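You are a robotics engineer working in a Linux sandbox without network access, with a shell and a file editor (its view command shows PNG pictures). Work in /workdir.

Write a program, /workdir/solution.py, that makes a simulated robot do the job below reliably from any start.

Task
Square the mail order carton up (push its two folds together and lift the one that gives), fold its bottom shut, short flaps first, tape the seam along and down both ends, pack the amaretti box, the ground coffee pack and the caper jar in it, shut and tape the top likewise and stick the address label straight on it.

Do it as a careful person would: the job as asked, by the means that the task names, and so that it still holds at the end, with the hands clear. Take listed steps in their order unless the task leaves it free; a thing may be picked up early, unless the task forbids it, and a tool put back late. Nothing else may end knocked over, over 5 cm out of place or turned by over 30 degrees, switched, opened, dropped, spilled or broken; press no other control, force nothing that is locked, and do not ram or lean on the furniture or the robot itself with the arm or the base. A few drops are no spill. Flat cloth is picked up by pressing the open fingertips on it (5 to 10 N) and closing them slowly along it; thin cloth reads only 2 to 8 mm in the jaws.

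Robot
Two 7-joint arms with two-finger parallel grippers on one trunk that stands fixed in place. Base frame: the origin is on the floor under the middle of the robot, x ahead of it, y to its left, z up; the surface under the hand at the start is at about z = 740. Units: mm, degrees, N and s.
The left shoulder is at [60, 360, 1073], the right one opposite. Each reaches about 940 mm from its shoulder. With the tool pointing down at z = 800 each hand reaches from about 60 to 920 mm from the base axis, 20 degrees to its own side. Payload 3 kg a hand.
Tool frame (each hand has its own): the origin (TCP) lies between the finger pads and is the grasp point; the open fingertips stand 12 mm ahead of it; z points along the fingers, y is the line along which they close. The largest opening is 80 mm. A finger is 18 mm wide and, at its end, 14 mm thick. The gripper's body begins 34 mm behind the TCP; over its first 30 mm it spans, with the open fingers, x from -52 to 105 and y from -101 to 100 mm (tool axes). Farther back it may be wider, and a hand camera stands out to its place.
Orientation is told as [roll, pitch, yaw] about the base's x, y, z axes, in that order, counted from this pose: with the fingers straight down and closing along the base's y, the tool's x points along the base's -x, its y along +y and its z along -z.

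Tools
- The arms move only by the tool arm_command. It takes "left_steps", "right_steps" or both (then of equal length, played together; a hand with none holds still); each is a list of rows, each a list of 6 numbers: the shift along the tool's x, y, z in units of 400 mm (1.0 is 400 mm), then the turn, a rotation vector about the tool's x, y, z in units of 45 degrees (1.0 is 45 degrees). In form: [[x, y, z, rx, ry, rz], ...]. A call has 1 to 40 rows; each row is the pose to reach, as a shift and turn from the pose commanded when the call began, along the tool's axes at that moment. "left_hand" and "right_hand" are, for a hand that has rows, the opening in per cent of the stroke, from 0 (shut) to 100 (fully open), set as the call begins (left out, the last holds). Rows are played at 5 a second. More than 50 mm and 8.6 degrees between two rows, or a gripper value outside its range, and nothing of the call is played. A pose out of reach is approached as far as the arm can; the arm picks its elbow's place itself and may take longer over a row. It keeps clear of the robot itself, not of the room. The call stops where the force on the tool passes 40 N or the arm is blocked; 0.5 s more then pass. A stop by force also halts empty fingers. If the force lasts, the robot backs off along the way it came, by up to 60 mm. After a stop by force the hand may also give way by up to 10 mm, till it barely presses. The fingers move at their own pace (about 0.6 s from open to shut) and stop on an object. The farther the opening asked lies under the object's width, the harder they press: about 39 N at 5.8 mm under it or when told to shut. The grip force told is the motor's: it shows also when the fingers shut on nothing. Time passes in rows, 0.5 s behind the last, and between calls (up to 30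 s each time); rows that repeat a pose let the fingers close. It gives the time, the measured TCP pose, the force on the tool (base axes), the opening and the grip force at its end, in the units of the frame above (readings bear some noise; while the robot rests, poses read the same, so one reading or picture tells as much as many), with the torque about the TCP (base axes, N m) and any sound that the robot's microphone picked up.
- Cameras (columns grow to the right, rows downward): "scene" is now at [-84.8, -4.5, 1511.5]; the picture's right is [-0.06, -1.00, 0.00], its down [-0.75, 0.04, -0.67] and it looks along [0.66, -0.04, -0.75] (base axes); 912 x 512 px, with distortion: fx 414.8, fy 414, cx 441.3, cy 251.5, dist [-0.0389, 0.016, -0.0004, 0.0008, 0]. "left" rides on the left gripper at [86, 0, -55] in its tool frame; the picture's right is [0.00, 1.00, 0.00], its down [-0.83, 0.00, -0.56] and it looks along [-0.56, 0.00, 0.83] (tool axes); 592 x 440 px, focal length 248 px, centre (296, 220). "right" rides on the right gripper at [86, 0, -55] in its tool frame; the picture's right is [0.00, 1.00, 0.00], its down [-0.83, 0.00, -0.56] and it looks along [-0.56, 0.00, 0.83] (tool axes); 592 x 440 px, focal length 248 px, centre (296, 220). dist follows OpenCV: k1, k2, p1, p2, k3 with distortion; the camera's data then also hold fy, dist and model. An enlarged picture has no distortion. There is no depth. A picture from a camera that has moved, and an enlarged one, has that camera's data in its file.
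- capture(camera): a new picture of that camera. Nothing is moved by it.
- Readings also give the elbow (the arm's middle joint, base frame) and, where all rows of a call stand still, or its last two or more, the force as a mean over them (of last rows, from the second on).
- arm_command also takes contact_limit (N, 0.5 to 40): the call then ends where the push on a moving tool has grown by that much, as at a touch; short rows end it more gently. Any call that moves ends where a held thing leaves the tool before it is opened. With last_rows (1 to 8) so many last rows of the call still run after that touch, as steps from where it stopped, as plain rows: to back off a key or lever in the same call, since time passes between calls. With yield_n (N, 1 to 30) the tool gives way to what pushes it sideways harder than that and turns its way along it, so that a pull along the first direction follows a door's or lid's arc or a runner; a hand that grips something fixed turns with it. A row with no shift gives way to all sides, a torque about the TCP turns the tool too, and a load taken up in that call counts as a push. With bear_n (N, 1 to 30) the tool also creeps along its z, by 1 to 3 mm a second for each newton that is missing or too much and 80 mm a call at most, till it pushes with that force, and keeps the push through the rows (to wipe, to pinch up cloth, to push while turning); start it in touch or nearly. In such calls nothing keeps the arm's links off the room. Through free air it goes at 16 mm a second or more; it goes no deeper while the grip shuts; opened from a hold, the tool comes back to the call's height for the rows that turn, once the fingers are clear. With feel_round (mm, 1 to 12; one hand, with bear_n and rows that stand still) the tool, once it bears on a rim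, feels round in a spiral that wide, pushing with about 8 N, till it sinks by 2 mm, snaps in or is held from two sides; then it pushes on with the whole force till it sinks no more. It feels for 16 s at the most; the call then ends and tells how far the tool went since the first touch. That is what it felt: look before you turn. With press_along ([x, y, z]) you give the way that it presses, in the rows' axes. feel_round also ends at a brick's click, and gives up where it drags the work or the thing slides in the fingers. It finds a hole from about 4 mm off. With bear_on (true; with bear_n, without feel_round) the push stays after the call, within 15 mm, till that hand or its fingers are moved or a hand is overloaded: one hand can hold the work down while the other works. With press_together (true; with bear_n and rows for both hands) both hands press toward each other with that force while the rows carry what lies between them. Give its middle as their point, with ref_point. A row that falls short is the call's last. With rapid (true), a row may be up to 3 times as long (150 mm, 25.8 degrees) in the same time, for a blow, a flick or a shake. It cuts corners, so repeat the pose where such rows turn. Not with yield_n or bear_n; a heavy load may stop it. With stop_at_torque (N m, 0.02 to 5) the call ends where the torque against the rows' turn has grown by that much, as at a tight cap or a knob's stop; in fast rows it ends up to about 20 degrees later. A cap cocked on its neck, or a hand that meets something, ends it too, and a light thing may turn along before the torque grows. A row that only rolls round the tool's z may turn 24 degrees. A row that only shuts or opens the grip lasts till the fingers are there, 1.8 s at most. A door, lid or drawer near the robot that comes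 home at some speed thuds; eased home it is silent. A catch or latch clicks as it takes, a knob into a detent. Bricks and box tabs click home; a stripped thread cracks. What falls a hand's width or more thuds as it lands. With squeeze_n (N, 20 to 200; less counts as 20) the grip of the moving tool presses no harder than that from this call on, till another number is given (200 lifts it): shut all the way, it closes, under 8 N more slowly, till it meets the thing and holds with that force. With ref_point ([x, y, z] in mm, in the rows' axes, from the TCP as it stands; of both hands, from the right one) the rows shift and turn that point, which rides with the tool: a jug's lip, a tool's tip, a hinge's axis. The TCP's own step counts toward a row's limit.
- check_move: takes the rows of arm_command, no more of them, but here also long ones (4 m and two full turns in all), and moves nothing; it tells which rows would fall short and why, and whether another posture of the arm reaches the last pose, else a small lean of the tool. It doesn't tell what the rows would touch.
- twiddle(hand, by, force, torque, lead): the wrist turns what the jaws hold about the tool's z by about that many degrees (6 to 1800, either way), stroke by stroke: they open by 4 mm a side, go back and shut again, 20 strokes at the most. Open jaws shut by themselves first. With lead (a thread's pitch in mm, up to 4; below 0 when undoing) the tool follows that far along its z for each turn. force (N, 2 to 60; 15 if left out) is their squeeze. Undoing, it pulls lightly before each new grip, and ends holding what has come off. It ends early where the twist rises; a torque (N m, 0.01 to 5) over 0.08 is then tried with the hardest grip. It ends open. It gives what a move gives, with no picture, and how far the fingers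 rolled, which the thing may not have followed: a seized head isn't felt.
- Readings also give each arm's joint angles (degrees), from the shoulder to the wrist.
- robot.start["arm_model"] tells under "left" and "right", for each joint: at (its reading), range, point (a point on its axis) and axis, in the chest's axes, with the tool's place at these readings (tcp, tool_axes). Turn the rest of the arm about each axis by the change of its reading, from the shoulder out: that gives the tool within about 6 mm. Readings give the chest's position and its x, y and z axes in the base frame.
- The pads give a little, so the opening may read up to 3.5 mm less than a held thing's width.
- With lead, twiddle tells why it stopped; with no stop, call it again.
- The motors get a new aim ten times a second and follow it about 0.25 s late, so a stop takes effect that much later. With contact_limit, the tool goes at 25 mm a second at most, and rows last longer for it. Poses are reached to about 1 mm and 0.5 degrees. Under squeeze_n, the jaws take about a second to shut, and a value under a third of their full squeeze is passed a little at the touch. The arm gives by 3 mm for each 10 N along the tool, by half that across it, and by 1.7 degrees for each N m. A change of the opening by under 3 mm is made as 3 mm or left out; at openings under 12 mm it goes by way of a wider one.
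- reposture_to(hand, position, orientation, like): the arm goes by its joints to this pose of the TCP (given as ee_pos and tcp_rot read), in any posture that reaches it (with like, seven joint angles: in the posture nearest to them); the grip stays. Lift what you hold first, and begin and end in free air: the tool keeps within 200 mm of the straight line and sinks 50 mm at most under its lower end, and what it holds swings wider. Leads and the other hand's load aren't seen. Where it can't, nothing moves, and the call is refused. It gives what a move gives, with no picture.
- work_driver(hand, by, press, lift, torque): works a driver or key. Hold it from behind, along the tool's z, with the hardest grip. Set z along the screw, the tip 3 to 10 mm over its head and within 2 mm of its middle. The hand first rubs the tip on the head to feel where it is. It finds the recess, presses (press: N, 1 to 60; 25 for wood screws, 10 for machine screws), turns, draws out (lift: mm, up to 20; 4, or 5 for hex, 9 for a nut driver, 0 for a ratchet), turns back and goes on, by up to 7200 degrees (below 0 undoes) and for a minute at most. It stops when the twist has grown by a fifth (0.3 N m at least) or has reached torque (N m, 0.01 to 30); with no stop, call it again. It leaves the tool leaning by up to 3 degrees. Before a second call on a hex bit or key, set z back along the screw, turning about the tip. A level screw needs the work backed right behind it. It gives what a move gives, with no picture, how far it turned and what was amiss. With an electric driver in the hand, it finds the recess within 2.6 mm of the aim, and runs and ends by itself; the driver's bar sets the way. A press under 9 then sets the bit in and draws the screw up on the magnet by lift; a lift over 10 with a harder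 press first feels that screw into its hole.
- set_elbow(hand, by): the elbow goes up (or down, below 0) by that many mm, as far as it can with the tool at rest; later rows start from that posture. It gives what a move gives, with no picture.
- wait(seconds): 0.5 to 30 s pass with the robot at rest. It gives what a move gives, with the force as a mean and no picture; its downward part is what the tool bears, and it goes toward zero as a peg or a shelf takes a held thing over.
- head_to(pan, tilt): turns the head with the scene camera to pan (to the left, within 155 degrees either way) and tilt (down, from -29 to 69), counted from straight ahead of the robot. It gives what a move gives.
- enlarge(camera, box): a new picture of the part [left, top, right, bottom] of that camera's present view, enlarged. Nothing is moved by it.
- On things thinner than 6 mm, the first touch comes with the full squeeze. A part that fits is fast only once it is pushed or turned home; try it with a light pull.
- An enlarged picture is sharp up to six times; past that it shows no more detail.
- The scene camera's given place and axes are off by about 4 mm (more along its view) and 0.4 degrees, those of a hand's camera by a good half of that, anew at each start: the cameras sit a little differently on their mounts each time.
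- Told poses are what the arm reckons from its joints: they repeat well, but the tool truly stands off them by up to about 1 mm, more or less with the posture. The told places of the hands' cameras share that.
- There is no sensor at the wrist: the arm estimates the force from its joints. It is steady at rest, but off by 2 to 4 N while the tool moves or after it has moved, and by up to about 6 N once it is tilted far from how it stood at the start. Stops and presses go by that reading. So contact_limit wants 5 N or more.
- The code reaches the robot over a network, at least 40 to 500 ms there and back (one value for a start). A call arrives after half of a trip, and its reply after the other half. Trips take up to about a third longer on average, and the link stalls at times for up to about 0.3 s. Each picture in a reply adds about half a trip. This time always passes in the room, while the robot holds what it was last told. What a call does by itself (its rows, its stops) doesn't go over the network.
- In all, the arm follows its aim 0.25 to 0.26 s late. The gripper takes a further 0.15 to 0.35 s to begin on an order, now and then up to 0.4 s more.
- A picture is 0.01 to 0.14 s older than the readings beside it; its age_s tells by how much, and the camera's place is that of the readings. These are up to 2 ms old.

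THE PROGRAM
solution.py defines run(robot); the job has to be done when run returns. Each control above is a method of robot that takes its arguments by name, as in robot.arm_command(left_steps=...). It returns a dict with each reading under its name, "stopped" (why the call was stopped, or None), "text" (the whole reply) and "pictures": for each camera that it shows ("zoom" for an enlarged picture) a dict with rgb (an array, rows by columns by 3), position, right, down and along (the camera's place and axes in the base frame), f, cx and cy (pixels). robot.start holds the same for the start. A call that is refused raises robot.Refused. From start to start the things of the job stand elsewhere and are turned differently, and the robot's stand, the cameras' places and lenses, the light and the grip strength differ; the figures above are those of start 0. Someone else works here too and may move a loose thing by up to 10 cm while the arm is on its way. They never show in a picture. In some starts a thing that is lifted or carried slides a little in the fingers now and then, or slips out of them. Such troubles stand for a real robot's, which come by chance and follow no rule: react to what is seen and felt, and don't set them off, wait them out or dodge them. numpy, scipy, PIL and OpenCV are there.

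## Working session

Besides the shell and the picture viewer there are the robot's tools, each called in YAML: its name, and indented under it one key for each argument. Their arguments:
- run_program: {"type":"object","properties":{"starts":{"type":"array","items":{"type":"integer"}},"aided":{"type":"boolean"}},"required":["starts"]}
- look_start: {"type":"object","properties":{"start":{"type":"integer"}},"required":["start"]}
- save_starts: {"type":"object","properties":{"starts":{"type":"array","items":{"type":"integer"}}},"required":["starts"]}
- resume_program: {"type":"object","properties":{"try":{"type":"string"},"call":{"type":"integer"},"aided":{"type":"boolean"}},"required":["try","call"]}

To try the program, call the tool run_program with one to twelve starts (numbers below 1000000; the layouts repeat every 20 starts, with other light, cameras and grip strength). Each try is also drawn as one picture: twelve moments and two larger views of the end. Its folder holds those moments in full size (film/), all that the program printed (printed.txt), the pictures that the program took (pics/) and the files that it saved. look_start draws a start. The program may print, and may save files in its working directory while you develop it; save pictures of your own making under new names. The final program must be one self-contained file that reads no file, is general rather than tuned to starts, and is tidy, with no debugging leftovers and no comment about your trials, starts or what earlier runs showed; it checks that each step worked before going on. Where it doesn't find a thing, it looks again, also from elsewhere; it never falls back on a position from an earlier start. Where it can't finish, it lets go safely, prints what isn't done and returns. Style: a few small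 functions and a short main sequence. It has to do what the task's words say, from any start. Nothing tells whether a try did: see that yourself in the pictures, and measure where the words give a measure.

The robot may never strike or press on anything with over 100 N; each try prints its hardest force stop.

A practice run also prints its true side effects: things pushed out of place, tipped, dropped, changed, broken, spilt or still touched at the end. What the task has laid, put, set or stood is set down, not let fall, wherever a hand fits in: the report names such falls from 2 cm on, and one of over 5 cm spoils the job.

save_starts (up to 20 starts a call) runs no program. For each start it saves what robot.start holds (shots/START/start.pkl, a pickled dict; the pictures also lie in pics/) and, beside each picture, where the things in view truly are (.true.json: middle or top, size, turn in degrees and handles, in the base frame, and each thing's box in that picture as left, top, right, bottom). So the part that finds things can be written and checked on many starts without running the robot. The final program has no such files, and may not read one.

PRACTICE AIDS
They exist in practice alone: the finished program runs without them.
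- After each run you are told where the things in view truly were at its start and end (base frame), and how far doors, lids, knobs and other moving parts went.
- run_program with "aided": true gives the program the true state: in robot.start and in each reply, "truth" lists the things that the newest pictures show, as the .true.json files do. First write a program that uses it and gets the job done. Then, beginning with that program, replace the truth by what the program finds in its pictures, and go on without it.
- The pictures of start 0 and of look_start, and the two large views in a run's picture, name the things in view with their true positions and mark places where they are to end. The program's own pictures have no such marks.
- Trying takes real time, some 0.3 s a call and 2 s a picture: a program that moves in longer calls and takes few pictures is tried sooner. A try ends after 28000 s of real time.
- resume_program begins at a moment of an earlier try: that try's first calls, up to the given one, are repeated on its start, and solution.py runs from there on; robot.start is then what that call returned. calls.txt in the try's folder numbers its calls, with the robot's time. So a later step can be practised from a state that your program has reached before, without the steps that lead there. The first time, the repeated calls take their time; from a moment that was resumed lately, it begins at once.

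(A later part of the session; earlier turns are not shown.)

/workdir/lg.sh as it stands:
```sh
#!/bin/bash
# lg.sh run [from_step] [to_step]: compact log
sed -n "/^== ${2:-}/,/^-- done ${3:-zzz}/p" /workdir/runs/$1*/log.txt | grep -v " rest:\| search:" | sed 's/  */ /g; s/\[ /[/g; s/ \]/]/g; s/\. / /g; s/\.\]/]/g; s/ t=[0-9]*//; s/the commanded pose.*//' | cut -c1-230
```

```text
start 108: the program ran to its end; ended at 834 s after 380 calls; force stops 0; side effects: amaretti box was let fall 3 cm into its place; ground coffee pack was let fall 3 cm into its place; picture: runs/103_start108/film.png
truly, at the start (base frame, mm): mail order carton middle [657.0, -198.0, 742.0], turned -85.0 degrees; amaretti box middle [659.0, 48.0, 765.0], turned -64.0 degrees; mail order carton inside top [607.0, -203.0, 818.0], turned -85.0 degrees; ground coffee pack middle [708.0, 192.0, 762.0], turned -97.0 degrees; caper jar middle [599.0, 250.0, 770.0], turned -39.0 degrees; address label middle [829.0, 116.0, 815.0], turned -104.0 degrees; mail order carton front bottom flap middle [563.0, -207.0, 742.0], turned to 0.0 degrees (shut 90.0, open 0.0); mail order carton left bottom flap middle [564.0, -172.0, 748.0], turned to 0.0 degrees (shut 90.0, open 0.0); mail order carton back bottom flap middle [577.0, -356.0, 751.0], turned to 0.0 degrees (shut 90.0, open 0.0); mail order carton left wall middle [653.0, -163.0, 748.0], turned to 2.0 degrees (shut 90.0, open 0.0); mail order carton back wall middle [671.0, -347.0, 751.0], turned to 178.0 degrees (shut 90.0, open 0.0); mail order carton left top flap middle [743.0, -155.0, 748.0], turned to 0.0 degrees (shut 90.0, open 0.0); mail order carton front top flap middle [750.0, -189.0, 742.0], turned to 0.0 degrees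 (shut 90.0, open 0.0); mail order carton back top flap middle [764.0, -339.0, 751.0], turned to 0.0 degrees (shut 90.0, open 0.0); label feeder middle [855.0, 110.0, 777.0], turned -104.0 degrees
truly, at the end (base frame, mm): mail order carton middle [602.0, -27.0, 797.0], turned 15.0 degrees; amaretti box middle [571.0, -101.0, 772.0], turned -165.0 degrees; mail order carton inside top [623.0, -101.0, 748.0], turned 15.0 degrees; ground coffee pack middle [676.0, -69.0, 770.0], turned 16.0 degrees; caper jar middle [641.0, -142.0, 774.0], turned -65.0 degrees; address label middle [829.0, 116.0, 815.0], turned -104.0 degrees
truly, parts that move: mail order carton front bottom flap turns from 90 (shut) to 0 (open) degrees: 0 at the start, -2.2 to 90.5 on the way, 90.1 at the end; mail order carton left bottom flap turns from 90 (shut) to 0 (open) degrees: 0 at the start, 0 to 172 on the way, 89.8 at the end; mail order carton back bottom flap turns from 90 (shut) to 0 (open) degrees: 0 at the start, -19.2 to 90.3 on the way, 90.1 at the end; mail order carton left wall turns from 90 (shut) to 0 (open) degrees: 2 at the start, 2 to 97.8 on the way, 87.5 at the end; mail order carton back wall turns from 90 (shut) to 0 (open) degrees: 178 at the start, 82.2 to 178 on the way, 92.5 at the end; mail order carton left top flap turns from 90 (shut) to 0 (open) degrees: 0 at the start, -1.8 to 1.3 on the way, 0.7 at the end; mail order carton front top flap turns from 90 (shut) to 0 (open) degrees: 0 at the start, -104.1 to 2.7 on the way, -52.4 at the end; mail order carton back top flap turns from 90 (shut) to 0 (open) degrees: 0 at the start, -105.3 to 1.6 on the way, -53.1 at the end
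fold_top: a pose is out of reach
fold_top: a pose is out of reach
fold_top: a pose is out of reach
fold_top: a pose is out of reach
fold_top: a pose is out of reach
fold_top: a pose is out of reach
FAILED in fold_top call 379 GivenUp()
clock 833.5 real 912 s

start 127: the program ran to its end; ended at 890 s after 432 calls; force stops 1, the hardest at 40 N; side effects: ground coffee pack was let fall 2 cm into its place; picture: runs/103_start127/film.png
truly, at the start (base frame, mm): amaretti box middle [533.0, 12.0, 765.0], turned -36.0 degrees; mail order carton inside top [596.0, -191.0, 818.0], turned -105.0 degrees; ground coffee pack middle [675.0, 82.0, 762.0], turned -115.0 degrees; caper jar middle [771.0, 145.0, 770.0], turned -119.0 degrees; address label middle [791.0, -21.0, 815.0], turned -81.0 degrees; mail order carton back bottom flap middle [515.0, -324.0, 751.0], turned to 0.0 degrees (shut 90.0, open 0.0); mail order carton back wall middle [606.0, -348.0, 751.0], turned to 178.0 degrees (shut 90.0, open 0.0); mail order carton back top flap middle [696.0, -372.0, 751.0], turned to 0.0 degrees (shut 90.0, open 0.0); mail order carton front bottom flap middle [553.0, -179.0, 742.0], turned to 0.0 degrees (shut 90.0, open 0.0); mail order carton left bottom flap middle [566.0, -146.0, 748.0], turned to 0.0 degrees (shut 90.0, open 0.0); mail order carton left wall middle [653.0, -169.0, 748.0], turned to 2.0 degrees (shut 90.0, open 0.0); mail order carton front top flap middle [734.0, -227.0, 742.0], turned to 0.0 degrees (shut 90.0, open 0.0); mail order carton left top flap middle [740.0, -192.0, 748.0], turned to 0.0 degrees (shut 90.0, open 0.0); water globe middle [690.0, 760.0, 788.0], turned -90.0 degrees; red tape gun middle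 [740.0, -589.0, 769.0], turned 6.0 degrees; shower tray middle [560.0, 880.0, 749.0], turned -90.0 degrees
truly, at the end (base frame, mm): mail order carton middle [544.0, -90.0, 797.0], turned 16.0 degrees; amaretti box middle [514.0, -163.0, 772.0], turned -165.0 degrees; ground coffee pack middle [618.0, -132.0, 770.0], turned 15.0 degrees; caper jar middle [771.0, 145.0, 770.0], turned -119.0 degrees; address label middle [791.0, -21.0, 815.0], turned -81.0 degrees; mail order carton back top flap middle [600.0, -265.0, 876.0], turned to -52.5 degrees (shut 90.0, open 0.0); mail order carton left top flap middle [460.0, -193.0, 887.0], turned to 0.3 degrees (shut 90.0, open 0.0)
truly, parts that move: mail order carton back bottom flap turns from 90 (shut) to 0 (open) degrees: 0 at the start, -12.4 to 90.3 on the way, 90.1 at the end; mail order carton back wall turns from 90 (shut) to 0 (open) degrees: 178 at the start, 45 to 178 on the way, 92.4 at the end; mail order carton back top flap turns from 90 (shut) to 0 (open) degrees: 0 at the start, -104.1 to 1.5 on the way, -52.5 at the end; mail order carton front bottom flap turns from 90 (shut) to 0 (open) degrees: 0 at the start, -2.2 to 90.3 on the way, 90.1 at the end; mail order carton left bottom flap turns from 90 (shut) to 0 (open) degrees: 0 at the start, -0.1 to 171.7 on the way, 89.8 at the end; mail order carton left wall turns from 90 (shut) to 0 (open) degrees: 2 at the start, 2 to 135 on the way, 87.6 at the end; mail order carton front top flap turns from 90 (shut) to 0 (open) degrees: 0 at the start, -103.5 to 2 on the way, -52.5 at the end; mail order carton left top flap turns from 90 (shut) to 0 (open) degrees: 0 at the start, -1.4 to 0.3 on the way, 0.3 at the end
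pack_good: something is in the way of the amaretti box
pack_good: the ground coffee pack has been moved
pack_good: the caper jar is not to be seen
pack_good: the caper jar is not to be seen
pack_good: the caper jar is not to be seen
pack_good: the caper jar is not to be seen
pack_good: the caper jar is not to be seen
pack_good: the caper jar is not to be seen
FAILED in pack_goods call 431 GivenUp()
clock 889.4 real 976 s

start 120: the program ran to its end; ended at 770 s after 356 calls; force stops 0; side effects: amaretti box was let fall 3 cm into its place; picture: runs/103_start120/film.png
truly, at the start (base frame, mm): amaretti box middle [455.0, 7.0, 765.0], turned 80.0 degrees; mail order carton inside top [608.0, -127.0, 818.0], turned -147.0 degrees; ground coffee pack middle [563.0, 95.0, 762.0], turned -106.0 degrees; caper jar middle [456.0, 168.0, 770.0], turned 99.0 degrees; address label middle [725.0, 44.0, 815.0], turned -100.0 degrees; mail order carton back wall middle [510.0, -251.0, 751.0], turned to 178.0 degrees (shut 90.0, open 0.0); mail order carton back top flap middle [561.0, -329.0, 751.0], turned to 0.0 degrees (shut 90.0, open 0.0); mail order carton back bottom flap middle [458.0, -173.0, 751.0], turned to 0.0 degrees (shut 90.0, open 0.0); mail order carton left wall middle [664.0, -149.0, 748.0], turned to 2.0 degrees (shut 90.0, open 0.0); mail order carton front top flap middle [687.0, -247.0, 742.0], turned to 0.0 degrees (shut 90.0, open 0.0); mail order carton left top flap middle [714.0, -224.0, 748.0], turned to 0.0 degrees (shut 90.0, open 0.0); mail order carton front bottom flap middle [583.0, -90.0, 742.0], turned to 0.0 degrees (shut 90.0, open 0.0); mail order carton right bottom flap middle [431.0, -195.0, 744.0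], turned to -0.0 degrees (shut 90.0, open 0.0); mail order carton left bottom flap middle [615.0, -74.0, 748.0], turned to 0.0 degrees (shut 90.0, open 0.0); label feeder middle [751.0, 40.0, 777.0], turned -100.0 degrees; red tape gun middle [632.0, -575.0, 769.0], turned 22.0 degrees
truly, at the end (base frame, mm): mail order carton middle [527.0, -96.0, 797.0], turned 13.0 degrees; amaretti box middle [492.0, -169.0, 772.0], turned 13.0 degrees; ground coffee pack middle [656.0, 81.0, 762.0], turned -108.0 degrees; caper jar middle [456.0, 168.0, 770.0], turned 99.0 degrees; address label middle [725.0, 44.0, 815.0], turned -100.0 degrees; mail order carton back top flap middle [574.0, -274.0, 876.0], turned to -52.8 degrees (shut 90.0, open 0.0); red tape gun middle [632.0, -574.0, 769.0], turned 21.0 degrees; mail order carton left top flap middle [438.0, -195.0, 887.0], turned to -0.3 degrees (shut 90.0, open 0.0)
truly, parts that move: mail order carton back wall turns from 90 (shut) to 0 (open) degrees: 178 at the start, 45 to 178 on the way, 92.4 at the end; mail order carton back top flap turns from 90 (shut) to 0 (open) degrees: 0 at the start, -104.7 to 1.2 on the way, -52.8 at the end; mail order carton back bottom flap turns from 90 (shut) to 0 (open) degrees: 0 at the start, -12 to 90.2 on the way, 90.1 at the end; mail order carton left wall turns from 90 (shut) to 0 (open) degrees: 2 at the start, 2 to 135 on the way, 87.6 at the end; mail order carton front top flap turns from 90 (shut) to 0 (open) degrees: 0 at the start, -104.7 to 2.4 on the way, -53 at the end; mail order carton left top flap turns from 90 (shut) to 0 (open) degrees: 0 at the start, -1.9 to 0.2 on the way, -0.3 at the end; mail order carton front bottom flap turns from 90 (shut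) to 0 (open) degrees: 0 at the start, -2.1 to 90.3 on the way, 90.1 at the end; mail order carton right bottom flap turns from 90 (shut) to 0 (open) degrees: -0 at the start, -0 to 171.6 on the way, 89.8 at the end
pack_good: the fingers missed the ground coffee pack
pack_good: something is in the way of the ground coffee pack
pack_good: something is in the way of the ground coffee pack
pack_good: something is in the way of the ground coffee pack
pack_good: something is in the way of the ground coffee pack
pack_good: something is in the way of the ground coffee pack
FAILED in pack_goods call 355 GivenUp()
clock 769.2 real 877 s

start 121: the program ran to its end; ended at 1155 s after 530 calls; force stops 0; side effects: amaretti box was let fall 3 cm into its place; ground coffee pack was let fall 3 cm into its place; picture: runs/103_start121/film.png
truly, at the start (base frame, mm): mail order carton middle [522.0, -364.0, 742.0], turned -67.0 degrees; amaretti box middle [505.0, 84.0, 765.0], turned -91.0 degrees; mail order carton inside top [476.0, -384.0, 818.0], turned -67.0 degrees; ground coffee pack middle [533.0, -123.0, 762.0], turned -57.0 degrees; caper jar middle [715.0, -117.0, 770.0], turned 78.0 degrees; address label middle [597.0, 54.0, 815.0], turned -104.0 degrees; label feeder middle [622.0, 48.0, 777.0], turned -104.0 degrees; mail order carton back bottom flap middle [494.0, -539.0, 751.0], turned to 0.0 degrees (shut 90.0, open 0.0); mail order carton front bottom flap middle [435.0, -401.0, 742.0], turned to 0.0 degrees (shut 90.0, open 0.0); mail order carton left bottom flap middle [425.0, -367.0, 748.0], turned to 0.0 degrees (shut 90.0, open 0.0); mail order carton back wall middle [580.0, -502.0, 751.0], turned to 178.0 degrees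 (shut 90.0, open 0.0); mail order carton left wall middle [508.0, -332.0, 748.0], turned to 2.0 degrees (shut 90.0, open 0.0); mail order carton back top flap middle [667.0, -465.0, 751.0], turned to 0.0 degrees (shut 90.0, open 0.0); red tape gun middle [566.0, -731.0, 769.0], turned 34.0 degrees; mail order carton front top flap middle [608.0, -327.0, 742.0], turned to 0.0 degrees (shut 90.0, open 0.0); mail order carton left top flap middle [591.0, -297.0, 748.0], turned to 0.0 degrees (shut 90.0, open 0.0)
truly, at the end (base frame, mm): mail order carton middle [519.0, -136.0, 797.0], turned 22.0 degrees; amaretti box middle [496.0, -213.0, 772.0], turned -158.0 degrees; mail order carton inside top [548.0, -207.0, 748.0], turned 22.0 degrees; ground coffee pack middle [597.0, -170.0, 770.0], turned 23.0 degrees; caper jar middle [572.0, -249.0, 773.0], turned 4.0 degrees; address label middle [535.0, -172.0, 855.0], turned -67.0 degrees; red tape gun middle [570.0, -728.0, 769.0], turned 34.0 degrees; mail order carton left top flap middle [482.0, -232.0, 849.0], turned to 89.7 degrees (shut 90.0, open 0.0); water globe middle [540.0, 660.0, 788.0], turned -90.0 degrees; mail order carton back top flap middle [568.0, -240.0, 853.0], turned to 89.9 degrees (shut 90.0, open 0.0); mail order carton left wall middle [447.0, -248.0, 797.0], turned to 87.6 degrees (shut 90.0, open 0.0); mail order carton back wall middle [583.0, -276.0, 797.0], turned to 92.4 degrees (shut 90.0, open 0.0)
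truly, parts that move: mail order carton back bottom flap turns from 90 (shut) to 0 (open) degrees: 0 at the start, -18.7 to 90.4 on the way, 90 at the end; mail order carton front bottom flap turns from 90 (shut) to 0 (open) degrees: 0 at the start, -2.2 to 90.4 on the way, 90 at the end; mail order carton left bottom flap turns from 90 (shut) to 0 (open) degrees: 0 at the start, -0.3 to 168.7 on the way, 89.7 at the end; mail order carton back wall turns from 90 (shut) to 0 (open) degrees: 178 at the start, 45 to 178 on the way, 92.4 at the end; mail order carton left wall turns from 90 (shut) to 0 (open) degrees: 2 at the start, 2 to 135 on the way, 87.6 at the end; mail order carton back top flap turns from 90 (shut) to 0 (open) degrees: 0 at the start, -104.7 to 90.3 on the way, 89.9 at the end; mail order carton front top flap turns from 90 (shut) to 0 (open) degrees: 0 at the start, -105.2 to 90.3 on the way, 90 at the end; mail order carton left top flap turns from 90 (shut) to 0 (open) degrees: 0 at the start, -1.7 to 112.1 on the way, 89.7 at the end
pack_good: the fingers missed the ground coffee pack
reached stick_label call 530
clock 1154.9 real 1475 s

start 122: the program ran to its end; ended at 1204 s after 513 calls; force stops 0; side effects: amaretti box was let fall 3 cm into its place; ground coffee pack was let fall 4 cm into its place; picture: runs/103_start122/film.png
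truly, at the start (base frame, mm): mail order carton middle [697.0, -173.0, 742.0], turned -109.0 degrees; amaretti box middle [608.0, 103.0, 765.0], turned 94.0 degrees; mail order carton inside top [650.0, -157.0, 818.0], turned -109.0 degrees; ground coffee pack middle [705.0, 99.0, 762.0], turned -86.0 degrees; caper jar middle [637.0, 291.0, 770.0], turned 78.0 degrees; address label middle [803.0, 166.0, 815.0], turned -92.0 degrees; mail order carton back bottom flap middle [560.0, -286.0, 751.0], turned to 0.0 degrees (shut 90.0, open 0.0); label feeder middle [829.0, 165.0, 777.0], turned -92.0 degrees; mail order carton front bottom flap middle [608.0, -143.0, 742.0], turned to 0.0 degrees (shut 90.0, open 0.0); mail order carton right bottom flap middle [553.0, -320.0, 744.0], turned to -0.0 degrees (shut 90.0, open 0.0); mail order carton back wall middle [649.0, -315.0, 751.0], turned to 178.0 degrees (shut 90.0, open 0.0); mail order carton left bottom flap middle [623.0, -111.0, 748.0], turned to 0.0 degrees (shut 90.0, open 0.0); mail order carton left wall middle [708.0, -140.0, 748.0], turned to 2.0 degrees (shut 90.0, open 0.0); mail order carton back top flap middle [738.0, -345.0, 751.0], turned to 0.0 degrees (shut 90.0, open 0.0); mail order carton front top flap middle [786.0, -203.0, 742.0], turned to 0.0 degrees (shut 90.0, open 0.0); mail order carton left top flap middle [793.0, -168.0, 748.0], turned to 0.0 degrees (shut 90.0, open 0.0)
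truly, at the end (base frame, mm): mail order carton middle [594.0, -125.0, 797.0], turned 15.0 degrees; amaretti box middle [565.0, -200.0, 772.0], turned 15.0 degrees; mail order carton inside top [614.0, -199.0, 748.0], turned 15.0 degrees; ground coffee pack middle [662.0, -170.0, 770.0], turned 19.0 degrees; caper jar middle [630.0, -242.0, 773.0], turned 52.0 degrees; address label middle [606.0, -163.0, 855.0], turned -75.0 degrees; mail order carton left top flap middle [545.0, -216.0, 849.0], turned to 89.9 degrees (shut 90.0, open 0.0); mail order carton back top flap middle [630.0, -235.0, 853.0], turned to 90.2 degrees (shut 90.0, open 0.0)
truly, parts that move: mail order carton back bottom flap turns from 90 (shut) to 0 (open) degrees: 0 at the start, -26.3 to 90.3 on the way, 90 at the end; mail order carton front bottom flap turns from 90 (shut) to 0 (open) degrees: 0 at the start, -2.2 to 90.4 on the way, 90 at the end; mail order carton right bottom flap turns from 90 (shut) to 0 (open) degrees: -0 at the start, -0.1 to 172 on the way, 89.7 at the end; mail order carton back wall turns from 90 (shut) to 0 (open) degrees: 178 at the start, 45 to 178 on the way, 92.5 at the end; mail order carton left bottom flap turns from 90 (shut) to 0 (open) degrees: 0 at the start, -0.3 to 172 on the way, 89.7 at the end; mail order carton left wall turns from 90 (shut) to 0 (open) degrees: 2 at the start, 2 to 135 on the way, 87.5 at the end; mail order carton back top flap turns from 90 (shut) to 0 (open) degrees: 0 at the start, -104.9 to 90.3 on the way, 90.2 at the end; mail order carton front top flap turns from 90 (shut) to 0 (open) degrees: 0 at the start, -105.2 to 90.3 on the way, 90.2 at the end
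reached stick_label call 513
clock 1204.4 real 1554 s

start 123: the program ran to its end; ended at 1058 s after 489 calls; force stops 0; side effects: ground coffee pack was let fall 3 cm into its place; picture: runs/103_start123/film.png
truly, at the start (base frame, mm): mail order carton middle [531.0, -133.0, 742.0], turned -67.0 degrees; amaretti box middle [442.0, 70.0, 765.0], turned -83.0 degrees; mail order carton inside top [485.0, -152.0, 818.0], turned -67.0 degrees; ground coffee pack middle [538.0, 68.0, 762.0], turned -64.0 degrees; caper jar middle [614.0, 214.0, 770.0], turned -123.0 degrees; address label middle [682.0, 85.0, 815.0], turned -79.0 degrees; mail order carton back bottom flap middle [502.0, -307.0, 751.0], turned to 0.0 degrees (shut 90.0, open 0.0); label feeder middle [708.0, 90.0, 777.0], turned -79.0 degrees; mail order carton back wall middle [589.0, -271.0, 751.0], turned to 178.0 degrees (shut 90.0, open 0.0); mail order carton front bottom flap middle [445.0, -169.0, 742.0], turned to 0.0 degrees (shut 90.0, open 0.0); mail order carton left bottom flap middle [435.0, -135.0, 748.0], turned to 0.0 degrees (shut 90.0, open 0.0); mail order carton left wall middle [518.0, -100.0, 748.0], turned to 2.0 degrees (shut 90.0, open 0.0); mail order carton back top flap middle [675.0, -235.0, 751.0], turned to 0.0 degrees (shut 90.0, open 0.0); mail order carton front top flap middle [618.0, -97.0, 742.0], turned to 0.0 degrees (shut 90.0, open 0.0); mail order carton left top flap middle [601.0, -66.0, 748.0], turned to 0.0 degrees (shut 90.0, open 0.0)
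truly, at the end (base frame, mm): mail order carton middle [525.0, -105.0, 797.0], turned 23.0 degrees; amaretti box middle [500.0, -182.0, 772.0], turned -157.0 degrees; mail order carton inside top [555.0, -176.0, 748.0], turned 23.0 degrees; ground coffee pack middle [607.0, -137.0, 770.0], turned 23.0 degrees; caper jar middle [581.0, -218.0, 773.0], turned -145.0 degrees; address label middle [539.0, -144.0, 855.0], turned -67.0 degrees; mail order carton left top flap middle [489.0, -202.0, 849.0], turned to 89.9 degrees (shut 90.0, open 0.0); mail order carton back top flap middle [575.0, -209.0, 853.0], turned to 90.2 degrees (shut 90.0, open 0.0)
truly, parts that move: mail order carton back bottom flap turns from 90 (shut) to 0 (open) degrees: 0 at the start, -12.3 to 90.3 on the way, 90 at the end; mail order carton back wall turns from 90 (shut) to 0 (open) degrees: 178 at the start, 45 to 178 on the way, 92.4 at the end; mail order carton front bottom flap turns from 90 (shut) to 0 (open) degrees: 0 at the start, -2.2 to 90.3 on the way, 90 at the end; mail order carton left bottom flap turns from 90 (shut) to 0 (open) degrees: 0 at the start, -0.9 to 172 on the way, 89.7 at the end; mail order carton left wall turns from 90 (shut) to 0 (open) degrees: 2 at the start, 2 to 135 on the way, 87.6 at the end; mail order carton back top flap turns from 90 (shut) to 0 (open) degrees: 0 at the start, -104.1 to 90.3 on the way, 90.2 at the end; mail order carton front top flap turns from 90 (shut) to 0 (open) degrees: 0 at the start, -104.9 to 90.3 on the way, 90.2 at the end; mail order carton left top flap turns from 90 (shut) to 0 (open) degrees: 0 at the start, -1.4 to 116.2 on the way, 89.9 at the end
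reached stick_label call 489
clock 1058.2 real 1401 s

start 124: the program ran to its end; ended at 1271 s after 509 calls; force stops 0; side effects: amaretti box was let fall 3 cm into its place; picture: runs/103_start124/film.png
truly, at the start (base frame, mm): mail order carton middle [586.0, -198.0, 742.0], turned -71.0 degrees; amaretti box middle [522.0, 114.0, 765.0], turned -90.0 degrees; mail order carton inside top [540.0, -214.0, 818.0], turned -71.0 degrees; ground coffee pack middle [555.0, -14.0, 762.0], turned 18.0 degrees; caper jar middle [600.0, 180.0, 770.0], turned 131.0 degrees; address label middle [675.0, 29.0, 815.0], turned -112.0 degrees; label feeder middle [699.0, 19.0, 777.0], turned -112.0 degrees; mail order carton back bottom flap middle [548.0, -370.0, 751.0], turned to 0.0 degrees (shut 90.0, open 0.0); mail order carton front bottom flap middle [498.0, -229.0, 742.0], turned to 0.0 degrees (shut 90.0, open 0.0); mail order carton left bottom flap middle [490.0, -195.0, 748.0], turned to 0.0 degrees (shut 90.0, open 0.0); mail order carton back wall middle [636.0, -339.0, 751.0], turned to 178.0 degrees (shut 90.0, open 0.0); mail order carton left wall middle [575.0, -165.0, 748.0], turned to 2.0 degrees (shut 90.0, open 0.0); mail order carton back top flap middle [725.0, -308.0, 751.0], turned to 0.0 degrees (shut 90.0, open 0.0); mail order carton front top flap middle [675.0, -166.0, 742.0], turned to 0.0 degrees (shut 90.0, open 0.0); mail order carton left top flap middle [660.0, -135.0, 748.0], turned to 0.0 degrees (shut 90.0, open 0.0); red tape gun middle [611.0, -570.0, 769.0], turned 29.0 degrees
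truly, at the end (base frame, mm): mail order carton middle [514.0, -111.0, 797.0], turned 22.0 degrees; amaretti box middle [491.0, -187.0, 772.0], turned -158.0 degrees; mail order carton inside top [543.0, -182.0, 748.0], turned 22.0 degrees; ground coffee pack middle [591.0, -146.0, 770.0], turned 22.0 degrees; caper jar middle [567.0, -220.0, 773.0], turned 108.0 degrees; address label middle [528.0, -150.0, 855.0], turned -68.0 degrees; red tape gun middle [611.0, -570.0, 769.0], turned 28.0 degrees; mail order carton left top flap middle [477.0, -207.0, 849.0], turned to 89.9 degrees (shut 90.0, open 0.0); mail order carton back top flap middle [563.0, -215.0, 853.0], turned to 90.1 degrees (shut 90.0, open 0.0)
truly, parts that move: mail order carton back bottom flap turns from 90 (shut) to 0 (open) degrees: 0 at the start, -13.6 to 90.2 on the way, 90 at the end; mail order carton front bottom flap turns from 90 (shut) to 0 (open) degrees: 0 at the start, -2.1 to 90.3 on the way, 90 at the end; mail order carton left bottom flap turns from 90 (shut) to 0 (open) degrees: 0 at the start, -0.2 to 172 on the way, 89.7 at the end; mail order carton back wall turns from 90 (shut) to 0 (open) degrees: 178 at the start, 45 to 178 on the way, 92.4 at the end; mail order carton left wall turns from 90 (shut) to 0 (open) degrees: 2 at the start, 2 to 135 on the way, 87.6 at the end; mail order carton back top flap turns from 90 (shut) to 0 (open) degrees: 0 at the start, -104.1 to 90.3 on the way, 90.1 at the end; mail order carton front top flap turns from 90 (shut) to 0 (open) degrees: 0 at the start, -105.3 to 90.3 on the way, 90.2 at the end; mail order carton left top flap turns from 90 (shut) to 0 (open) degrees: 0 at the start, -1.4 to 115.5 on the way, 89.9 at the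 end
reached stick_label call 509
clock 1270.9 real 1601 s

start 125: the program ran to its end; ended at 1039 s after 490 calls; force stops 0; side effects: amaretti box was let fall 3 cm into its place; ground coffee pack was let fall 3 cm into its place; picture: runs/103_start125/film.png
truly, at the start (base frame, mm): mail order carton middle [600.0, -96.0, 742.0], turned -120.0 degrees; amaretti box middle [514.0, 325.0, 765.0], turned 129.0 degrees; mail order carton inside top [557.0, -71.0, 818.0], turned -120.0 degrees; ground coffee pack middle [455.0, 86.0, 762.0], turned -166.0 degrees; caper jar middle [554.0, 96.0, 770.0], turned -23.0 degrees; address label middle [693.0, 202.0, 815.0], turned -103.0 degrees; mail order carton back top flap middle [606.0, -273.0, 751.0], turned to 0.0 degrees (shut 90.0, open 0.0); mail order carton back wall middle [525.0, -226.0, 751.0], turned to 178.0 degrees (shut 90.0, open 0.0); label feeder middle [718.0, 196.0, 777.0], turned -103.0 degrees; mail order carton front top flap middle [682.0, -143.0, 742.0], turned to 0.0 degrees (shut 90.0, open 0.0); mail order carton left top flap middle [696.0, -111.0, 748.0], turned to 0.0 degrees (shut 90.0, open 0.0); mail order carton left wall middle [618.0, -66.0, 748.0], turned to 2.0 degrees (shut 90.0, open 0.0); mail order carton back bottom flap middle [444.0, -179.0, 751.0], turned to 0.0 degrees (shut 90.0, open 0.0); mail order carton left bottom flap middle [540.0, -21.0, 748.0], turned to 0.0 degrees (shut 90.0, open 0.0); carton leaflet middle [872.0, -122.0, 873.0], turned -83.0 degrees; mail order carton front bottom flap middle [519.0, -49.0, 742.0], turned to 0.0 degrees (shut 90.0, open 0.0)
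truly, at the end (base frame, mm): mail order carton middle [517.0, -101.0, 797.0], turned 24.0 degrees; amaretti box middle [493.0, -180.0, 772.0], turned 24.0 degrees; mail order carton inside top [548.0, -171.0, 748.0], turned 24.0 degrees; ground coffee pack middle [599.0, -130.0, 770.0], turned -157.0 degrees; caper jar middle [574.0, -212.0, 773.0], turned -1.0 degrees; address label middle [531.0, -139.0, 855.0], turned -65.0 degrees; red tape gun middle [625.0, -466.0, 769.0], turned 4.0 degrees; mail order carton left top flap middle [483.0, -199.0, 849.0], turned to 89.9 degrees (shut 90.0, open 0.0)
truly, parts that move: mail order carton back top flap turns from 90 (shut) to 0 (open) degrees: 0 at the start, -104.2 to 90.3 on the way, 90.2 at the end; mail order carton back wall turns from 90 (shut) to 0 (open) degrees: 178 at the start, 45 to 178 on the way, 92.5 at the end; mail order carton front top flap turns from 90 (shut) to 0 (open) degrees: 0 at the start, -104.6 to 90.3 on the way, 90.2 at the end; mail order carton left top flap turns from 90 (shut) to 0 (open) degrees: 0 at the start, -1.5 to 113.7 on the way, 89.9 at the end; mail order carton left wall turns from 90 (shut) to 0 (open) degrees: 2 at the start, 2 to 135 on the way, 87.5 at the end; mail order carton back bottom flap turns from 90 (shut) to 0 (open) degrees: 0 at the start, -12.8 to 90.3 on the way, 90 at the end; mail order carton left bottom flap turns from 90 (shut) to 0 (open) degrees: 0 at the start, -0.1 to 172 on the way, 89.7 at the end; mail order carton front bottom flap turns from 90 (shut) to 0 (open) degrees: 0 at the start, -2.2 to 90.3 on the way, 90 at the end
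reached stick_label call 490
clock 1038.6 real 1366 s

start 126: the program ran to its end; ended at 1161 s after 514 calls; force stops 0; side effects: amaretti box was let fall 3 cm into its place; ground coffee pack was let fall 3 cm into its place; picture: runs/103_start126/film.png
truly, at the start (base frame, mm): mail order carton middle [618.0, -215.0, 742.0], turned -107.0 degrees; amaretti box middle [522.0, 37.0, 765.0], turned -124.0 degrees; mail order carton inside top [570.0, -200.0, 818.0], turned -107.0 degrees; ground coffee pack middle [553.0, 217.0, 762.0], turned -10.0 degrees; caper jar middle [698.0, 210.0, 770.0], turned -43.0 degrees; address label middle [755.0, 39.0, 815.0], turned -96.0 degrees; mail order carton left wall middle [628.0, -181.0, 748.0], turned to 2.0 degrees (shut 90.0, open 0.0); mail order carton back wall middle [574.0, -358.0, 751.0], turned to 178.0 degrees (shut 90.0, open 0.0); mail order carton front bottom flap middle [528.0, -188.0, 742.0], turned to 0.0 degrees (shut 90.0, open 0.0); mail order carton left bottom flap middle [542.0, -155.0, 748.0], turned to 0.0 degrees (shut 90.0, open 0.0); mail order carton front top flap middle [707.0, -242.0, 742.0], turned to 0.0 degrees (shut 90.0, open 0.0); mail order carton back bottom flap middle [484.0, -331.0, 751.0], turned to 0.0 degrees (shut 90.0, open 0.0); mail order carton left top flap middle [714.0, -207.0, 748.0], turned to 0.0 degrees (shut 90.0, open 0.0); mail order carton back top flap middle [664.0, -386.0, 751.0], turned to 0.0 degrees (shut 90.0, open 0.0); carton leaflet middle [876.0, -297.0, 873.0], turned -87.0 degrees; label feeder middle [781.0, 36.0, 777.0], turned -96.0 degrees
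truly, at the end (base frame, mm): mail order carton middle [530.0, -125.0, 797.0], turned 24.0 degrees; amaretti box middle [509.0, -200.0, 772.0], turned -156.0 degrees; mail order carton inside top [561.0, -195.0, 748.0], turned 24.0 degrees; ground coffee pack middle [608.0, -159.0, 770.0], turned 24.0 degrees; caper jar middle [587.0, -234.0, 773.0], turned -69.0 degrees; address label middle [547.0, -163.0, 855.0], turned -66.0 degrees; mail order carton left top flap middle [495.0, -222.0, 849.0], turned to 89.7 degrees (shut 90.0, open 0.0); mail order carton back top flap middle [582.0, -228.0, 853.0], turned to 90.0 degrees (shut 90.0, open 0.0); mail order carton left wall middle [461.0, -239.0, 797.0], turned to 87.6 degrees (shut 90.0, open 0.0); mail order carton back wall middle [597.0, -263.0, 797.0], turned to 92.4 degrees (shut 90.0, open 0.0)
truly, parts that move: mail order carton left wall turns from 90 (shut) to 0 (open) degrees: 2 at the start, 2 to 135 on the way, 87.6 at the end; mail order carton back wall turns from 90 (shut) to 0 (open) degrees: 178 at the start, 45 to 178 on the way, 92.4 at the end; mail order carton front bottom flap turns from 90 (shut) to 0 (open) degrees: 0 at the start, -2.2 to 90.3 on the way, 90 at the end; mail order carton left bottom flap turns from 90 (shut) to 0 (open) degrees: 0 at the start, -0.2 to 172 on the way, 89.7 at the end; mail order carton front top flap turns from 90 (shut) to 0 (open) degrees: 0 at the start, -104.7 to 90.3 on the way, 90 at the end; mail order carton back bottom flap turns from 90 (shut) to 0 (open) degrees: 0 at the start, -11.7 to 90.3 on the way, 90 at the end; mail order carton left top flap turns from 90 (shut) to 0 (open) degrees: 0 at the start, -1.4 to 113.8 on the way,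 89.7 at the end; mail order carton back top flap turns from 90 (shut) to 0 (open) degrees: 0 at the start, -104.5 to 90.3 on the way, 90 at the end
pack_good: the fingers missed the caper jar
reached stick_label call 514
clock 1161.3 real 1475 s
```

```bash
cd /workdir; ./lg.sh 103_start108 fold_top zzz | cut -c1-200 | head -9; echo; ./lg.sh 103_start122 fold_top fold_top | cut -c1-200 | head -9; echo;  ./lg.sh 103_start108 square_carton square_carton | cut -c1-210; ./lg.sh 103_start122 square_carton square_carton | cut -c1-210
```

```text
== fold_top
[309] picture right bbf=90 btf=-53 bw=92 fbf=90 ftf=-52 lbf=89 ltf=0 lw=87 rtf=-1 rw=87 C[626 -100.5 797] yaw 15.3 
 saw carton (626.5 -100.5 15.0) [92.4 -2.1 -50.6] match 0.98
[310] stroke_short_flaps:1000 l p[437.7 8.3 988.7] r[0 -18 -75] F[-0.9 1.1 -0.2] T[-20 -6 29] o80.2 g0 e1394 | r p[814.5 -208.3 988.2] r[0 -18 105] F[-0.7 -1.1 1.5] T[21 -10 6] o80.2 g0 e1208 
[311] stroke_short_flaps:1001 l p[412 -61.3 928.9] r[0 -18 -75] F[1.4 0.4 -2.3] T[-22 23 19] o80.2 g0 e1374 | r p[834 -153.1 940.9] r[0 -18 105] F[-0.5 -0.2 1.4] T[23 -10 3] o80.2 g0 e1094 
!! TROUBLE <run_path>.OutOfReach: a pose is out of reach
[312] picture scene btf=-53 bw=92 fbf=90 ftf=-52 lbf=89 ltf=0 lw=87 rbf=89 rtf=-1 rw=87 C[626 -100.5 797] yaw 15.3 
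[313] let_go:509 l p[412.2 -61.2 929] r[0 -18 -75] F[2.1 0.4 -2.1] T[-24 30 18] o80.2 g0 e1374 
[314] let_go:510 l p[408.4 -47.3 987.1] r[0 -18 -75] F[-0.7 1.9 -0.9] T[-15 -11 16] o80.2 g0 e1391 

== fold_top
[335] picture right bbf=90 btf=-52 bw=92 fbf=90 ftf=-53 lbf=89 ltf=0 lw=87 rtf=-1 rw=87 C[622.5 -98 797] yaw 13.5 
 saw carton (622.2 -99.2 13.3) [92.4 -1.2 -50.7] match 0.98
[336] stroke_short_flaps:1000 l p[435.8 14.6 988.9] r[0 -18 -76] F[0.6 -0.6 -2] T[17 -31 11] o79.9 g0 e1394 | r p[807.1 -210.3 989] r[0 -18 103] F[-1.4 0.7 0.1] T[-12 -13 -1] o79.9 g0 e1225 
[337] stroke_short_flaps:1001 l p[441.3 -135.4 901.3] r[0 -18 -76] F[1.7 2.2 -0.2] T[-21 -6 5] o79.9 g0 e1332 | r p[801.5 -60.8 900.4] r[0 -18 103] F[-0.8 0 0.4] T[-19 -14 -2] o79.9 g0 e1151 
[338] stroke_short_flaps:1003 l p[506.8 -119.8 852.1] r[1 -18 -77] F[0.6 -0.8 8.9] T[48 -31 10] o79.9 g0 e1292 | r p[739.8 -79.2 852.3] r[0 -18 104] F[-1.7 1.1 7.4] T[-51 7 -9] o79.9 g0 e1223 
[339] stroke_short_flaps:1004 l p[505.4 -119.3 889.4] r[0 -18 -76] F[-0.3 0.3 0.7] T[-2 -26 4] o79.9 g0 e1311 | r p[739.2 -78.5 889.2] r[0 -18 104] F[-1.7 0.4 1] T[-22 -21 -9] o79.9 g0 e1240 
[340] stroke_short_flaps:1005 l p[445.6 16.7 989] r[0 -18 -76] F[0.4 0.1 0.8] T[4 -7 6] o79.9 g0 e1394 | r p[799 -215.9 989.3] r[0 -18 104] F[-0.3 -0.4 -1] T[-12 5 -2] o79.9 g0 e1239 
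[341] fold_top:1075 l p[613.3 -64.8 959.9] r[0 0 -77] F[1.2 0.9 0.1] T[-14 4 19] o44.9 g0 e1287 

== square_carton
[65] picture right bbf=-4 bw=151 fbf=0 ftf=1 lbf=0 ltf=-1 lw=28 rbf=0 rtf=1 rw=28 C[639.5 -100 871] yaw 89.2 
 saw carton (640.0 -101.0 89.5) [29.5 -1.8 -4.2] match 0.97
[66] square_carton:946 l p[649.6 0.4 1059.2] r[0 0 -61] F[0.9 1.2 -0.6] T[-25 7 5] o24.3 g0 e1303 | r p[631.4 -201.6 1059] r[0 0 -62] F[-1.6 -0.3 1.2] T[13 -32 17] o23.9 g0 e1373 
[67] square_carton:947 l p[649.8 0.7 1024.4] r[0 0 -61] F[0 -0.5 -0.5] T[-8 -9 11] o24.3 g0 e1298 | r p[632.2 -201.6 1023.7] r[0 0 -61] F[-0.9 -0.1 1.3] T[-1 -21 6] o23.9 g0 e1369 
[68] square_carton:948 l p[650 0 982.1] r[0 0 -61] F[0.2 0.6 0.9] T[-15 -1 24] o24.3 g0 e1288 | r p[632.2 -201.5 982.5] r[0 0 -61] F[-1.4 -0.2 1.8] T[11 -21 17] o23.9 g0 e1361 
[69] square_carton:949 l p[647.1 -1 982.5] r[0 0 -61] F[2 1.6 0.7] T[6 18 2] o3.4 g42 e1290 | r p[634.3 -200.4 982.5] r[0 0 -61] F[-1.5 -2.5 1.6] T[9 -19 32] o3.4 g41 e1361 
[70] square_carton:950 l p[647.1 -1 982.5] r[0 0 -61] F[1.9 2.1 0.7] T[4 11 -3] o3.4 g41 e1290 | r p[634.3 -200.4 982.5] r[0 0 -61] F[-1.6 -2.7 1.6] T[17 -16 34] o3.4 g41 e1361 
[71] square_carton:951 l p[670.6 7.4 993.6] r[0 0 -10] F[1.5 3.4 -1.5] T[-3 8 -15] o3.4 g41 e1287 | r p[611 -208.1 993.9] r[0 0 -10] F[-1.1 -2.6 0.3] T[13 -19 14] o3.4 g41 e1371 
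[72] square_carton:952 l p[670.4 7 983.8] r[0 0 -9] F[0.9 2.1 1] T[3 1 -4] o3.4 g42 e1284 | r p[611.3 -208.6 983.7] r[0 0 -9] F[-1.6 -2.5 0.9] T[3 -20 21] o3.4 g41 e1370 
[73] square_carton:953 l p[670.3 6.5 983.9] r[0 0 -9] F[0 1.3 -0.6] T[-28 5 4] o30.4 g0 e1284 | r p[611.3 -208.2 983.8] r[0 0 -9] F[-1.3 -0.4 0.9] T[7 -17 6] o30.4 g0 e1370 
[74] square_carton:954 l p[670.7 6.7 1058.7] r[0 0 -9] F[0.5 -0.7 -2.5] T[-1 3 3] o30.4 g0 e1299 | r p[610.9 -208.4 1058.5] r[0 0 -9] F[-0.6 -0.2 0.2] T[5 -25 0] o30.4 g0 e1381 
[77] picture right bbf=-4 bw=91 fbf=0 ftf=1 lbf=0 ltf=-1 lw=88 rbf=0 rtf=0 rw=88 C[639 -100.5 871] yaw 81.8 
 saw carton (641.0 -101.0 81.4) [88 -0.9 -0.9] match 0.93
-- done square_carton at call 77
== square_carton
[93] picture right bbf=-7 btf=0 bw=162 fbf=0 ftf=1 lbf=0 lw=17 rbf=0 rtf=1 rw=17 C[648 -103.5 871] yaw 89.0 
 saw carton (648.0 -105.0 89.4) [19 -1.2 -7.2] match 0.96
[94] square_carton:946 l p[658.8 -5.8 1059] r[0 0 -71] F[0.9 -0.8 -1.3] T[-1 -13 9] o24.4 g0 e1301 | r p[637.8 -203.3 1059.7] r[0 0 -71] F[-1.3 1.8 -0.3] T[-37 -17 -9] o24.1 g0 e1371 
[95] square_carton:947 l p[658.6 -6.3 1024] r[0 0 -71] F[-0.6 -1.7 0.6] T[15 -18 15] o24.4 g0 e1296 | r p[638.3 -204.5 1024.1] r[0 0 -71] F[0.8 0.9 -0.6] T[-17 -7 -5] o24.1 g0 e1367 
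[96] square_carton:948 l p[658 -6.5 981.8] r[0 0 -71] F[-0.2 -0.3 -0.7] T[6 -26 28] o24.4 g0 e1286 | r p[637.9 -204.1 982.1] r[0 0 -71] F[-1.3 1.3 0.3] T[-24 -24 0] o24.1 g0 e1358 
[97] square_carton:949 l p[653.7 -7.9 981.7] r[0 0 -71] F[0.1 0.3 0.7] T[3 -38 20] o3.3 g35 e1289 | r p[641.9 -203.2 982.2] r[0 0 -71] F[-1.1 1.3 -0.1] T[-27 -22 -2] o3.3 g36 e1357 
[98] square_carton:950 l p[653.7 -8 981.6] r[0 0 -71] F[0.1 0.4 0.4] T[5 -35 19] o3.3 g36 e1289 | r p[642 -203.3 982.2] r[0 0 -71] F[-1.1 0.9 -0.1] T[-29 -24 -2] o3.3 g35 e1357 
[99] square_carton:951 l p[692.4 6.8 993.3] r[1 0 31] F[-6 2.4 -0.2] T[15 -34 -31] o4.0 g36 e1275 | r p[603.3 -218.7 995.2] r[0 0 31] F[4.7 -2.3 -1] T[-27 9 -58] o4.0 g36 e1376 
[100] square_carton:951 l p[682.7 2 993.5] r[0 0 -11] F[1 0.8 -1.4] T[27 -7 14] o3.3 g36 e1281 | r p[613.4 -212.1 994.1] r[0 0 -11] F[-2 -1.8 -2.8] T[-31 -32 -24] o3.3 g36 e1371 
[101] square_carton:952 l p[682.2 1.9 983.4] r[0 0 -11] F[1.5 3.4 -1.3] T[-3 -11 13] o3.3 g35 e1278 | r p[613.6 -212 984] r[0 0 -11] F[-1.6 -1.4 -1.4] T[-29 -17 0] o3.3 g35 e1370 
[102] square_carton:953 l p[682 1 983.5] r[0 0 -11] F[-0.9 0.2 -1.3] T[-5 -27 14] o30.4 g0 e1279 | r p[613.5 -211.5 984.1] r[0 0 -11] F[-1.7 0.7 -1.5] T[-21 -26 2] o30.4 g0 e1370 
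[103] square_carton:954 l p[682.7 1.2 1058.5] r[0 0 -11] F[0.3 -0.2 -1.2] T[-14 -2 6] o30.4 g0 e1291 | r p[613.2 -211.7 1059.7] r[0 0 -11] F[-2.1 2.6 -1.2] T[-37 -32 -8] o30.4 g0 e1381 
[106] picture right bbf=-7 bw=92 fbf=0 ftf=1 lbf=0 ltf=-1 lw=88 rbf=0 rtf=0 rw=88 C[647.5 -105 871] yaw 80.5 
 saw carton (650.0 -106.0 80.5) [88.2 -1.2 -1.6] match 0.92
-- done square_carton at call 106
```

```bash
cd /workdir; ./lg.sh 103_start120 pack_goods zzz | grep -v "let_go\|shows" | sed 's/bbf.*rw=[0-9]*//' | cut -c1-170 | sed -n '18,62p'; echo; ./lg.sh 103_start127 pack_goods zzz | grep -v "let_go\|shows" | sed 's/bbf.*rw=[0-9]*//' | cut -c1-170 | head -14;  grep -n "TROUBLE" runs/103_start127/log.txt | head -4; ./lg.sh 103_start127 make_room make_room | grep "saw\|spot"
```

```text
[259] is_packed:1400 l p[487.1 -169.3 969.8] r[0 0 -167] F[-0.8 1.5 -0.6] T[-7 4 -8] o59.5 g0 e1296 
[260] picture left  C[547 -170 797] yaw 12.9 
[262] picture left btf=-52 fbf=90 ftf=-53 lbf=89 ltf=0 lw=87 rbf=89 rtf=0 rw=87 C[547 -170 797] yaw 12.9 
 saw ground coffee pack (564.8 95.2 73.0) err 1.8 0.2 -1.0 match 0.96
[265] picture right  C[547 -170 797] yaw 12.9 
 saw carton (546.8 -171.0 12.7) [92.4 -0.9 -51.9] match 0.98
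[267] pick_good:767 l p[565.9 94.5 864.1] r[0 0 -107] F[-1.8 -0.3 0.2] T[6 -14 13] o64.5 g0 e1335 
[268] picture left  C[547 -170 797] yaw 12.9 
[269] pick_good:775 l p[561.9 93.9 829.5] r[0 0 -108] F[-1.4 0.9 -0.2] T[-23 -17 5] o64.5 g0 e1322 
[270] pick_good:776 l p[561.9 93.7 779.9] r[0 0 -108] F[-0.8 1.2 -0.4] T[-7 -7 14] o64.5 g0 e1295 
[271] pick_good:778 l p[561.9 93.8 780] r[0 0 -108] F[-0.7 1.3 -0.4] T[-8 -6 15] o41.5 g0 e1295 
!! TROUBLE <run_path>.Trouble: the fingers missed the ground coffee pack
[272] picture scene  C[547 -170 797] yaw 12.9 
[280] picture left btf=-52 fbf=90 ftf=-53 lbf=89 ltf=0 lw=87 rbf=89 rtf=0 rw=87 C[547 -170 797] yaw 12.9 
 saw ground coffee pack (656.1 80.9 71.4) err 0.1 -0.1 -0.6 match 0.57
[282] picture left btf=-52 bw=92 fbf=90 ftf=-53 ltf=0 rbf=89 rtf=0 rw=87 I[544.0, -171.0, 748.0] 13.0 
 saw ground coffee pack (659.3 80.8 69.2) err 3.3 -0.2 -2.8 match 0.95
[283] pick_good:767 l p[659.8 80.8 865.5] r[0 0 -111] F[-1 -0.9 -0.2] T[9 -14 1] o64.5 g0 e1279 
[284] picture left  I[544.0, -171.0, 748.0] 13.0 
[285] pick_good:775 l p[656.4 80.3 829.3] r[0 0 -109] F[-0.8 1 -0.5] T[-23 -8 20] o64.5 g0 e1264 
[286] pick_good:776 l p[656.4 80.2 827.3] r[0 0 -109] F[-1 1.2 1.1] T[-17 -13 12] o64.5 g0 e1262 stopped in row 3 (left hand): the force on the tool changed by as much as
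!! TROUBLE <run_path>.Trouble: something is in the way of the ground coffee pack
[287] picture scene  C[547 -170 797] yaw 12.9 
[295] picture left btf=-52 bw=92 fbf=90 ftf=-53 ltf=0 rbf=89 rtf=0 rw=87 I[544.0, -171.0, 748.0] 13.0 
 saw ground coffee pack (658.5 81.2 70.0) err 2.5 0.2 -2.0 match 0.95
[297] picture left btf=-52 bw=92 fbf=90 ftf=-53 ltf=0 rbf=89 rtf=0 rw=87 I[544.0, -171.0, 748.0] 13.0 
 saw ground coffee pack (657.8 81.3 72.1) err 1.8 0.3 0.1 match 0.93
[298] pick_good:767 l p[657.1 81.2 864.5] r[0 0 -108] F[-0.2 0.6 -0.5] T[-1 1 15] o64.5 g0 e1262 
[299] picture left  I[544.0, -171.0, 748.0] 13.0 
[300] pick_good:775 l p[654.4 81 829.9] r[0 0 -110] F[-1.6 0.6 -0.2] T[-8 -11 -4] o64.5 g0 e1244 
[301] pick_good:776 l p[654.9 80.9 827.7] r[0 0 -110] F[-1.9 1.1 1.9] T[4 -28 -1] o64.5 g0 e1243 stopped in row 3 (left hand): the force on the tool changed by as much as
!! TROUBLE <run_path>.Trouble: something is in the way of the ground coffee pack
[302] picture scene  C[547 -170 797] yaw 12.9 
[308] rest-REPOSTURE:502 l p[450.4 420.3 1100] r[0 0 0] F[0 2.4 0.1] T[-16 -4 5] o76.3 g0 e1388 [2 -29 -10 143 -5 66 -4] 
[311] picture left btf=-52 bw=92 fbf=90 ftf=-53 ltf=0 rbf=89 rtf=0 rw=87 I[544.0, -171.0, 748.0] 13.0 
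 saw ground coffee pack (658.7 80.9 70.6) err 2.7 -0.1 -1.4 match 0.95
[313] picture left btf=-52 bw=92 fbf=90 ftf=-53 ltf=0 rbf=89 rtf=0 rw=87 I[544.0, -171.0, 748.0] 13.0 
 saw ground coffee pack (659.1 81.0 69.9) err 3.1 0.0 -2.1 match 0.94
[314] pick_good:767 l p[658.2 80.8 864.4] r[0 0 -110] F[-0.7 1.1 -0.3] T[-10 6 -4] o63.9 g0 e1284 
[315] picture left  I[544.0, -171.0, 748.0] 13.0 
[316] pick_good:775 l p[653.2 80.7 828] r[0 0 -109] F[-1.8 1.7 -1.7] T[-14 -11 15] o63.9 g0 e1270 
[317] pick_good:776 l p[653.9 80.6 827.5] r[0 0 -108] F[-1.4 1.2 0.5] T[-8 -23 -4] o63.9 g0 e1269 stopped in row 3 (left hand): the force on the tool changed by as much a
!! TROUBLE <run_path>.Trouble: something is in the way of the ground coffee pack
[318] picture scene  C[547 -170 797] yaw 12.9 
[326] picture left btf=-52 bw=92 fbf=90 ftf=-53 ltf=0 rbf=89 rtf=0 rw=87 I[544.0, -171.0, 748.0] 13.0 

== pack_goods
[243] rest-REPOSTURE:502 r p[450.5 -559.4 1100.4] r[0 0 0] F[0.6 0.3 -3.1] T[-20 15 -18] o40.0 g0 e1392 [3 -23 -27 135 -11 66 -18] 
[245] picture left btf=-52 fbf=90 ftf=-52 lbf=89 ltf=0 lw=87 rbf=89 rtf=0 rw=87 C[564 -165 797] yaw 15.5 
 saw amaretti box (551.0 159.2 -0.6) err 3.0 -0.8 0.4 match 0.92
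[248] picture right  C[564 -165 797] yaw 15.5 
 saw carton (565.2 -165.0 15.8) [92.4 -0.4 -51.7] match 0.98
[250] pick_good:767 l p[551.3 158.6 869.4] r[0 0 0] F[-2.1 -0.1 1.1] T[2 -23 -1] o67.8 g0 e1352 
[251] picture left  C[564 -165 797] yaw 15.5 
[252] pick_good:775 l p[555.2 159.7 834.9] r[0 0 0] F[-0.7 -1.1 -0.1] T[14 -7 -9] o67.8 g0 e1335 
[253] pick_good:776 l p[555.2 160.1 801.3] r[0 0 0] F[-3.9 -1.2 4.5] T[9 -32 3] o67.8 g0 e1318 stopped in row 9 (left hand): the force on the tool passed its limit at 40 
!! TROUBLE <run_path>.Trouble: something is in the way of the amaretti box
[254] picture scene  C[564 -165 797] yaw 15.5 
[262] picture left btf=-52 fbf=90 ftf=-52 lbf=89 ltf=0 lw=87 rbf=89 rtf=0 rw=87 C[564 -165 797] yaw 15.5 
 saw amaretti box (546.9 101.4 -2.1) err 2.9 -2.6 -1.1 match 0.94
356:!! TROUBLE <run_path>.Trouble: something is in the way of the amaretti box
398:!! TROUBLE <run_path>.Trouble: the ground coffee pack has been moved
442:!! TROUBLE <run_path>.Trouble: the caper jar is not to be seen
462:!! TROUBLE <run_path>.Trouble: the caper jar is not to be seen
 saw flat carton (626.4 -276.7 76.1) match 0.98
 saw amaretti box (536.8 8.6 -37.1) err 3.8 -3.4 -1.1 match 0.94
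 saw flat carton (626.0 -276.8 75.6) err 1.4 -1.4 0.6 match 0.98
 saw flat carton (577.0 -287.6 83.7) err 0.8 0.0 -0.3 match 0.98
 spot Place(x=565, y=-165, yaw=15) taping Place(x=570, y=-180, yaw=24)
```

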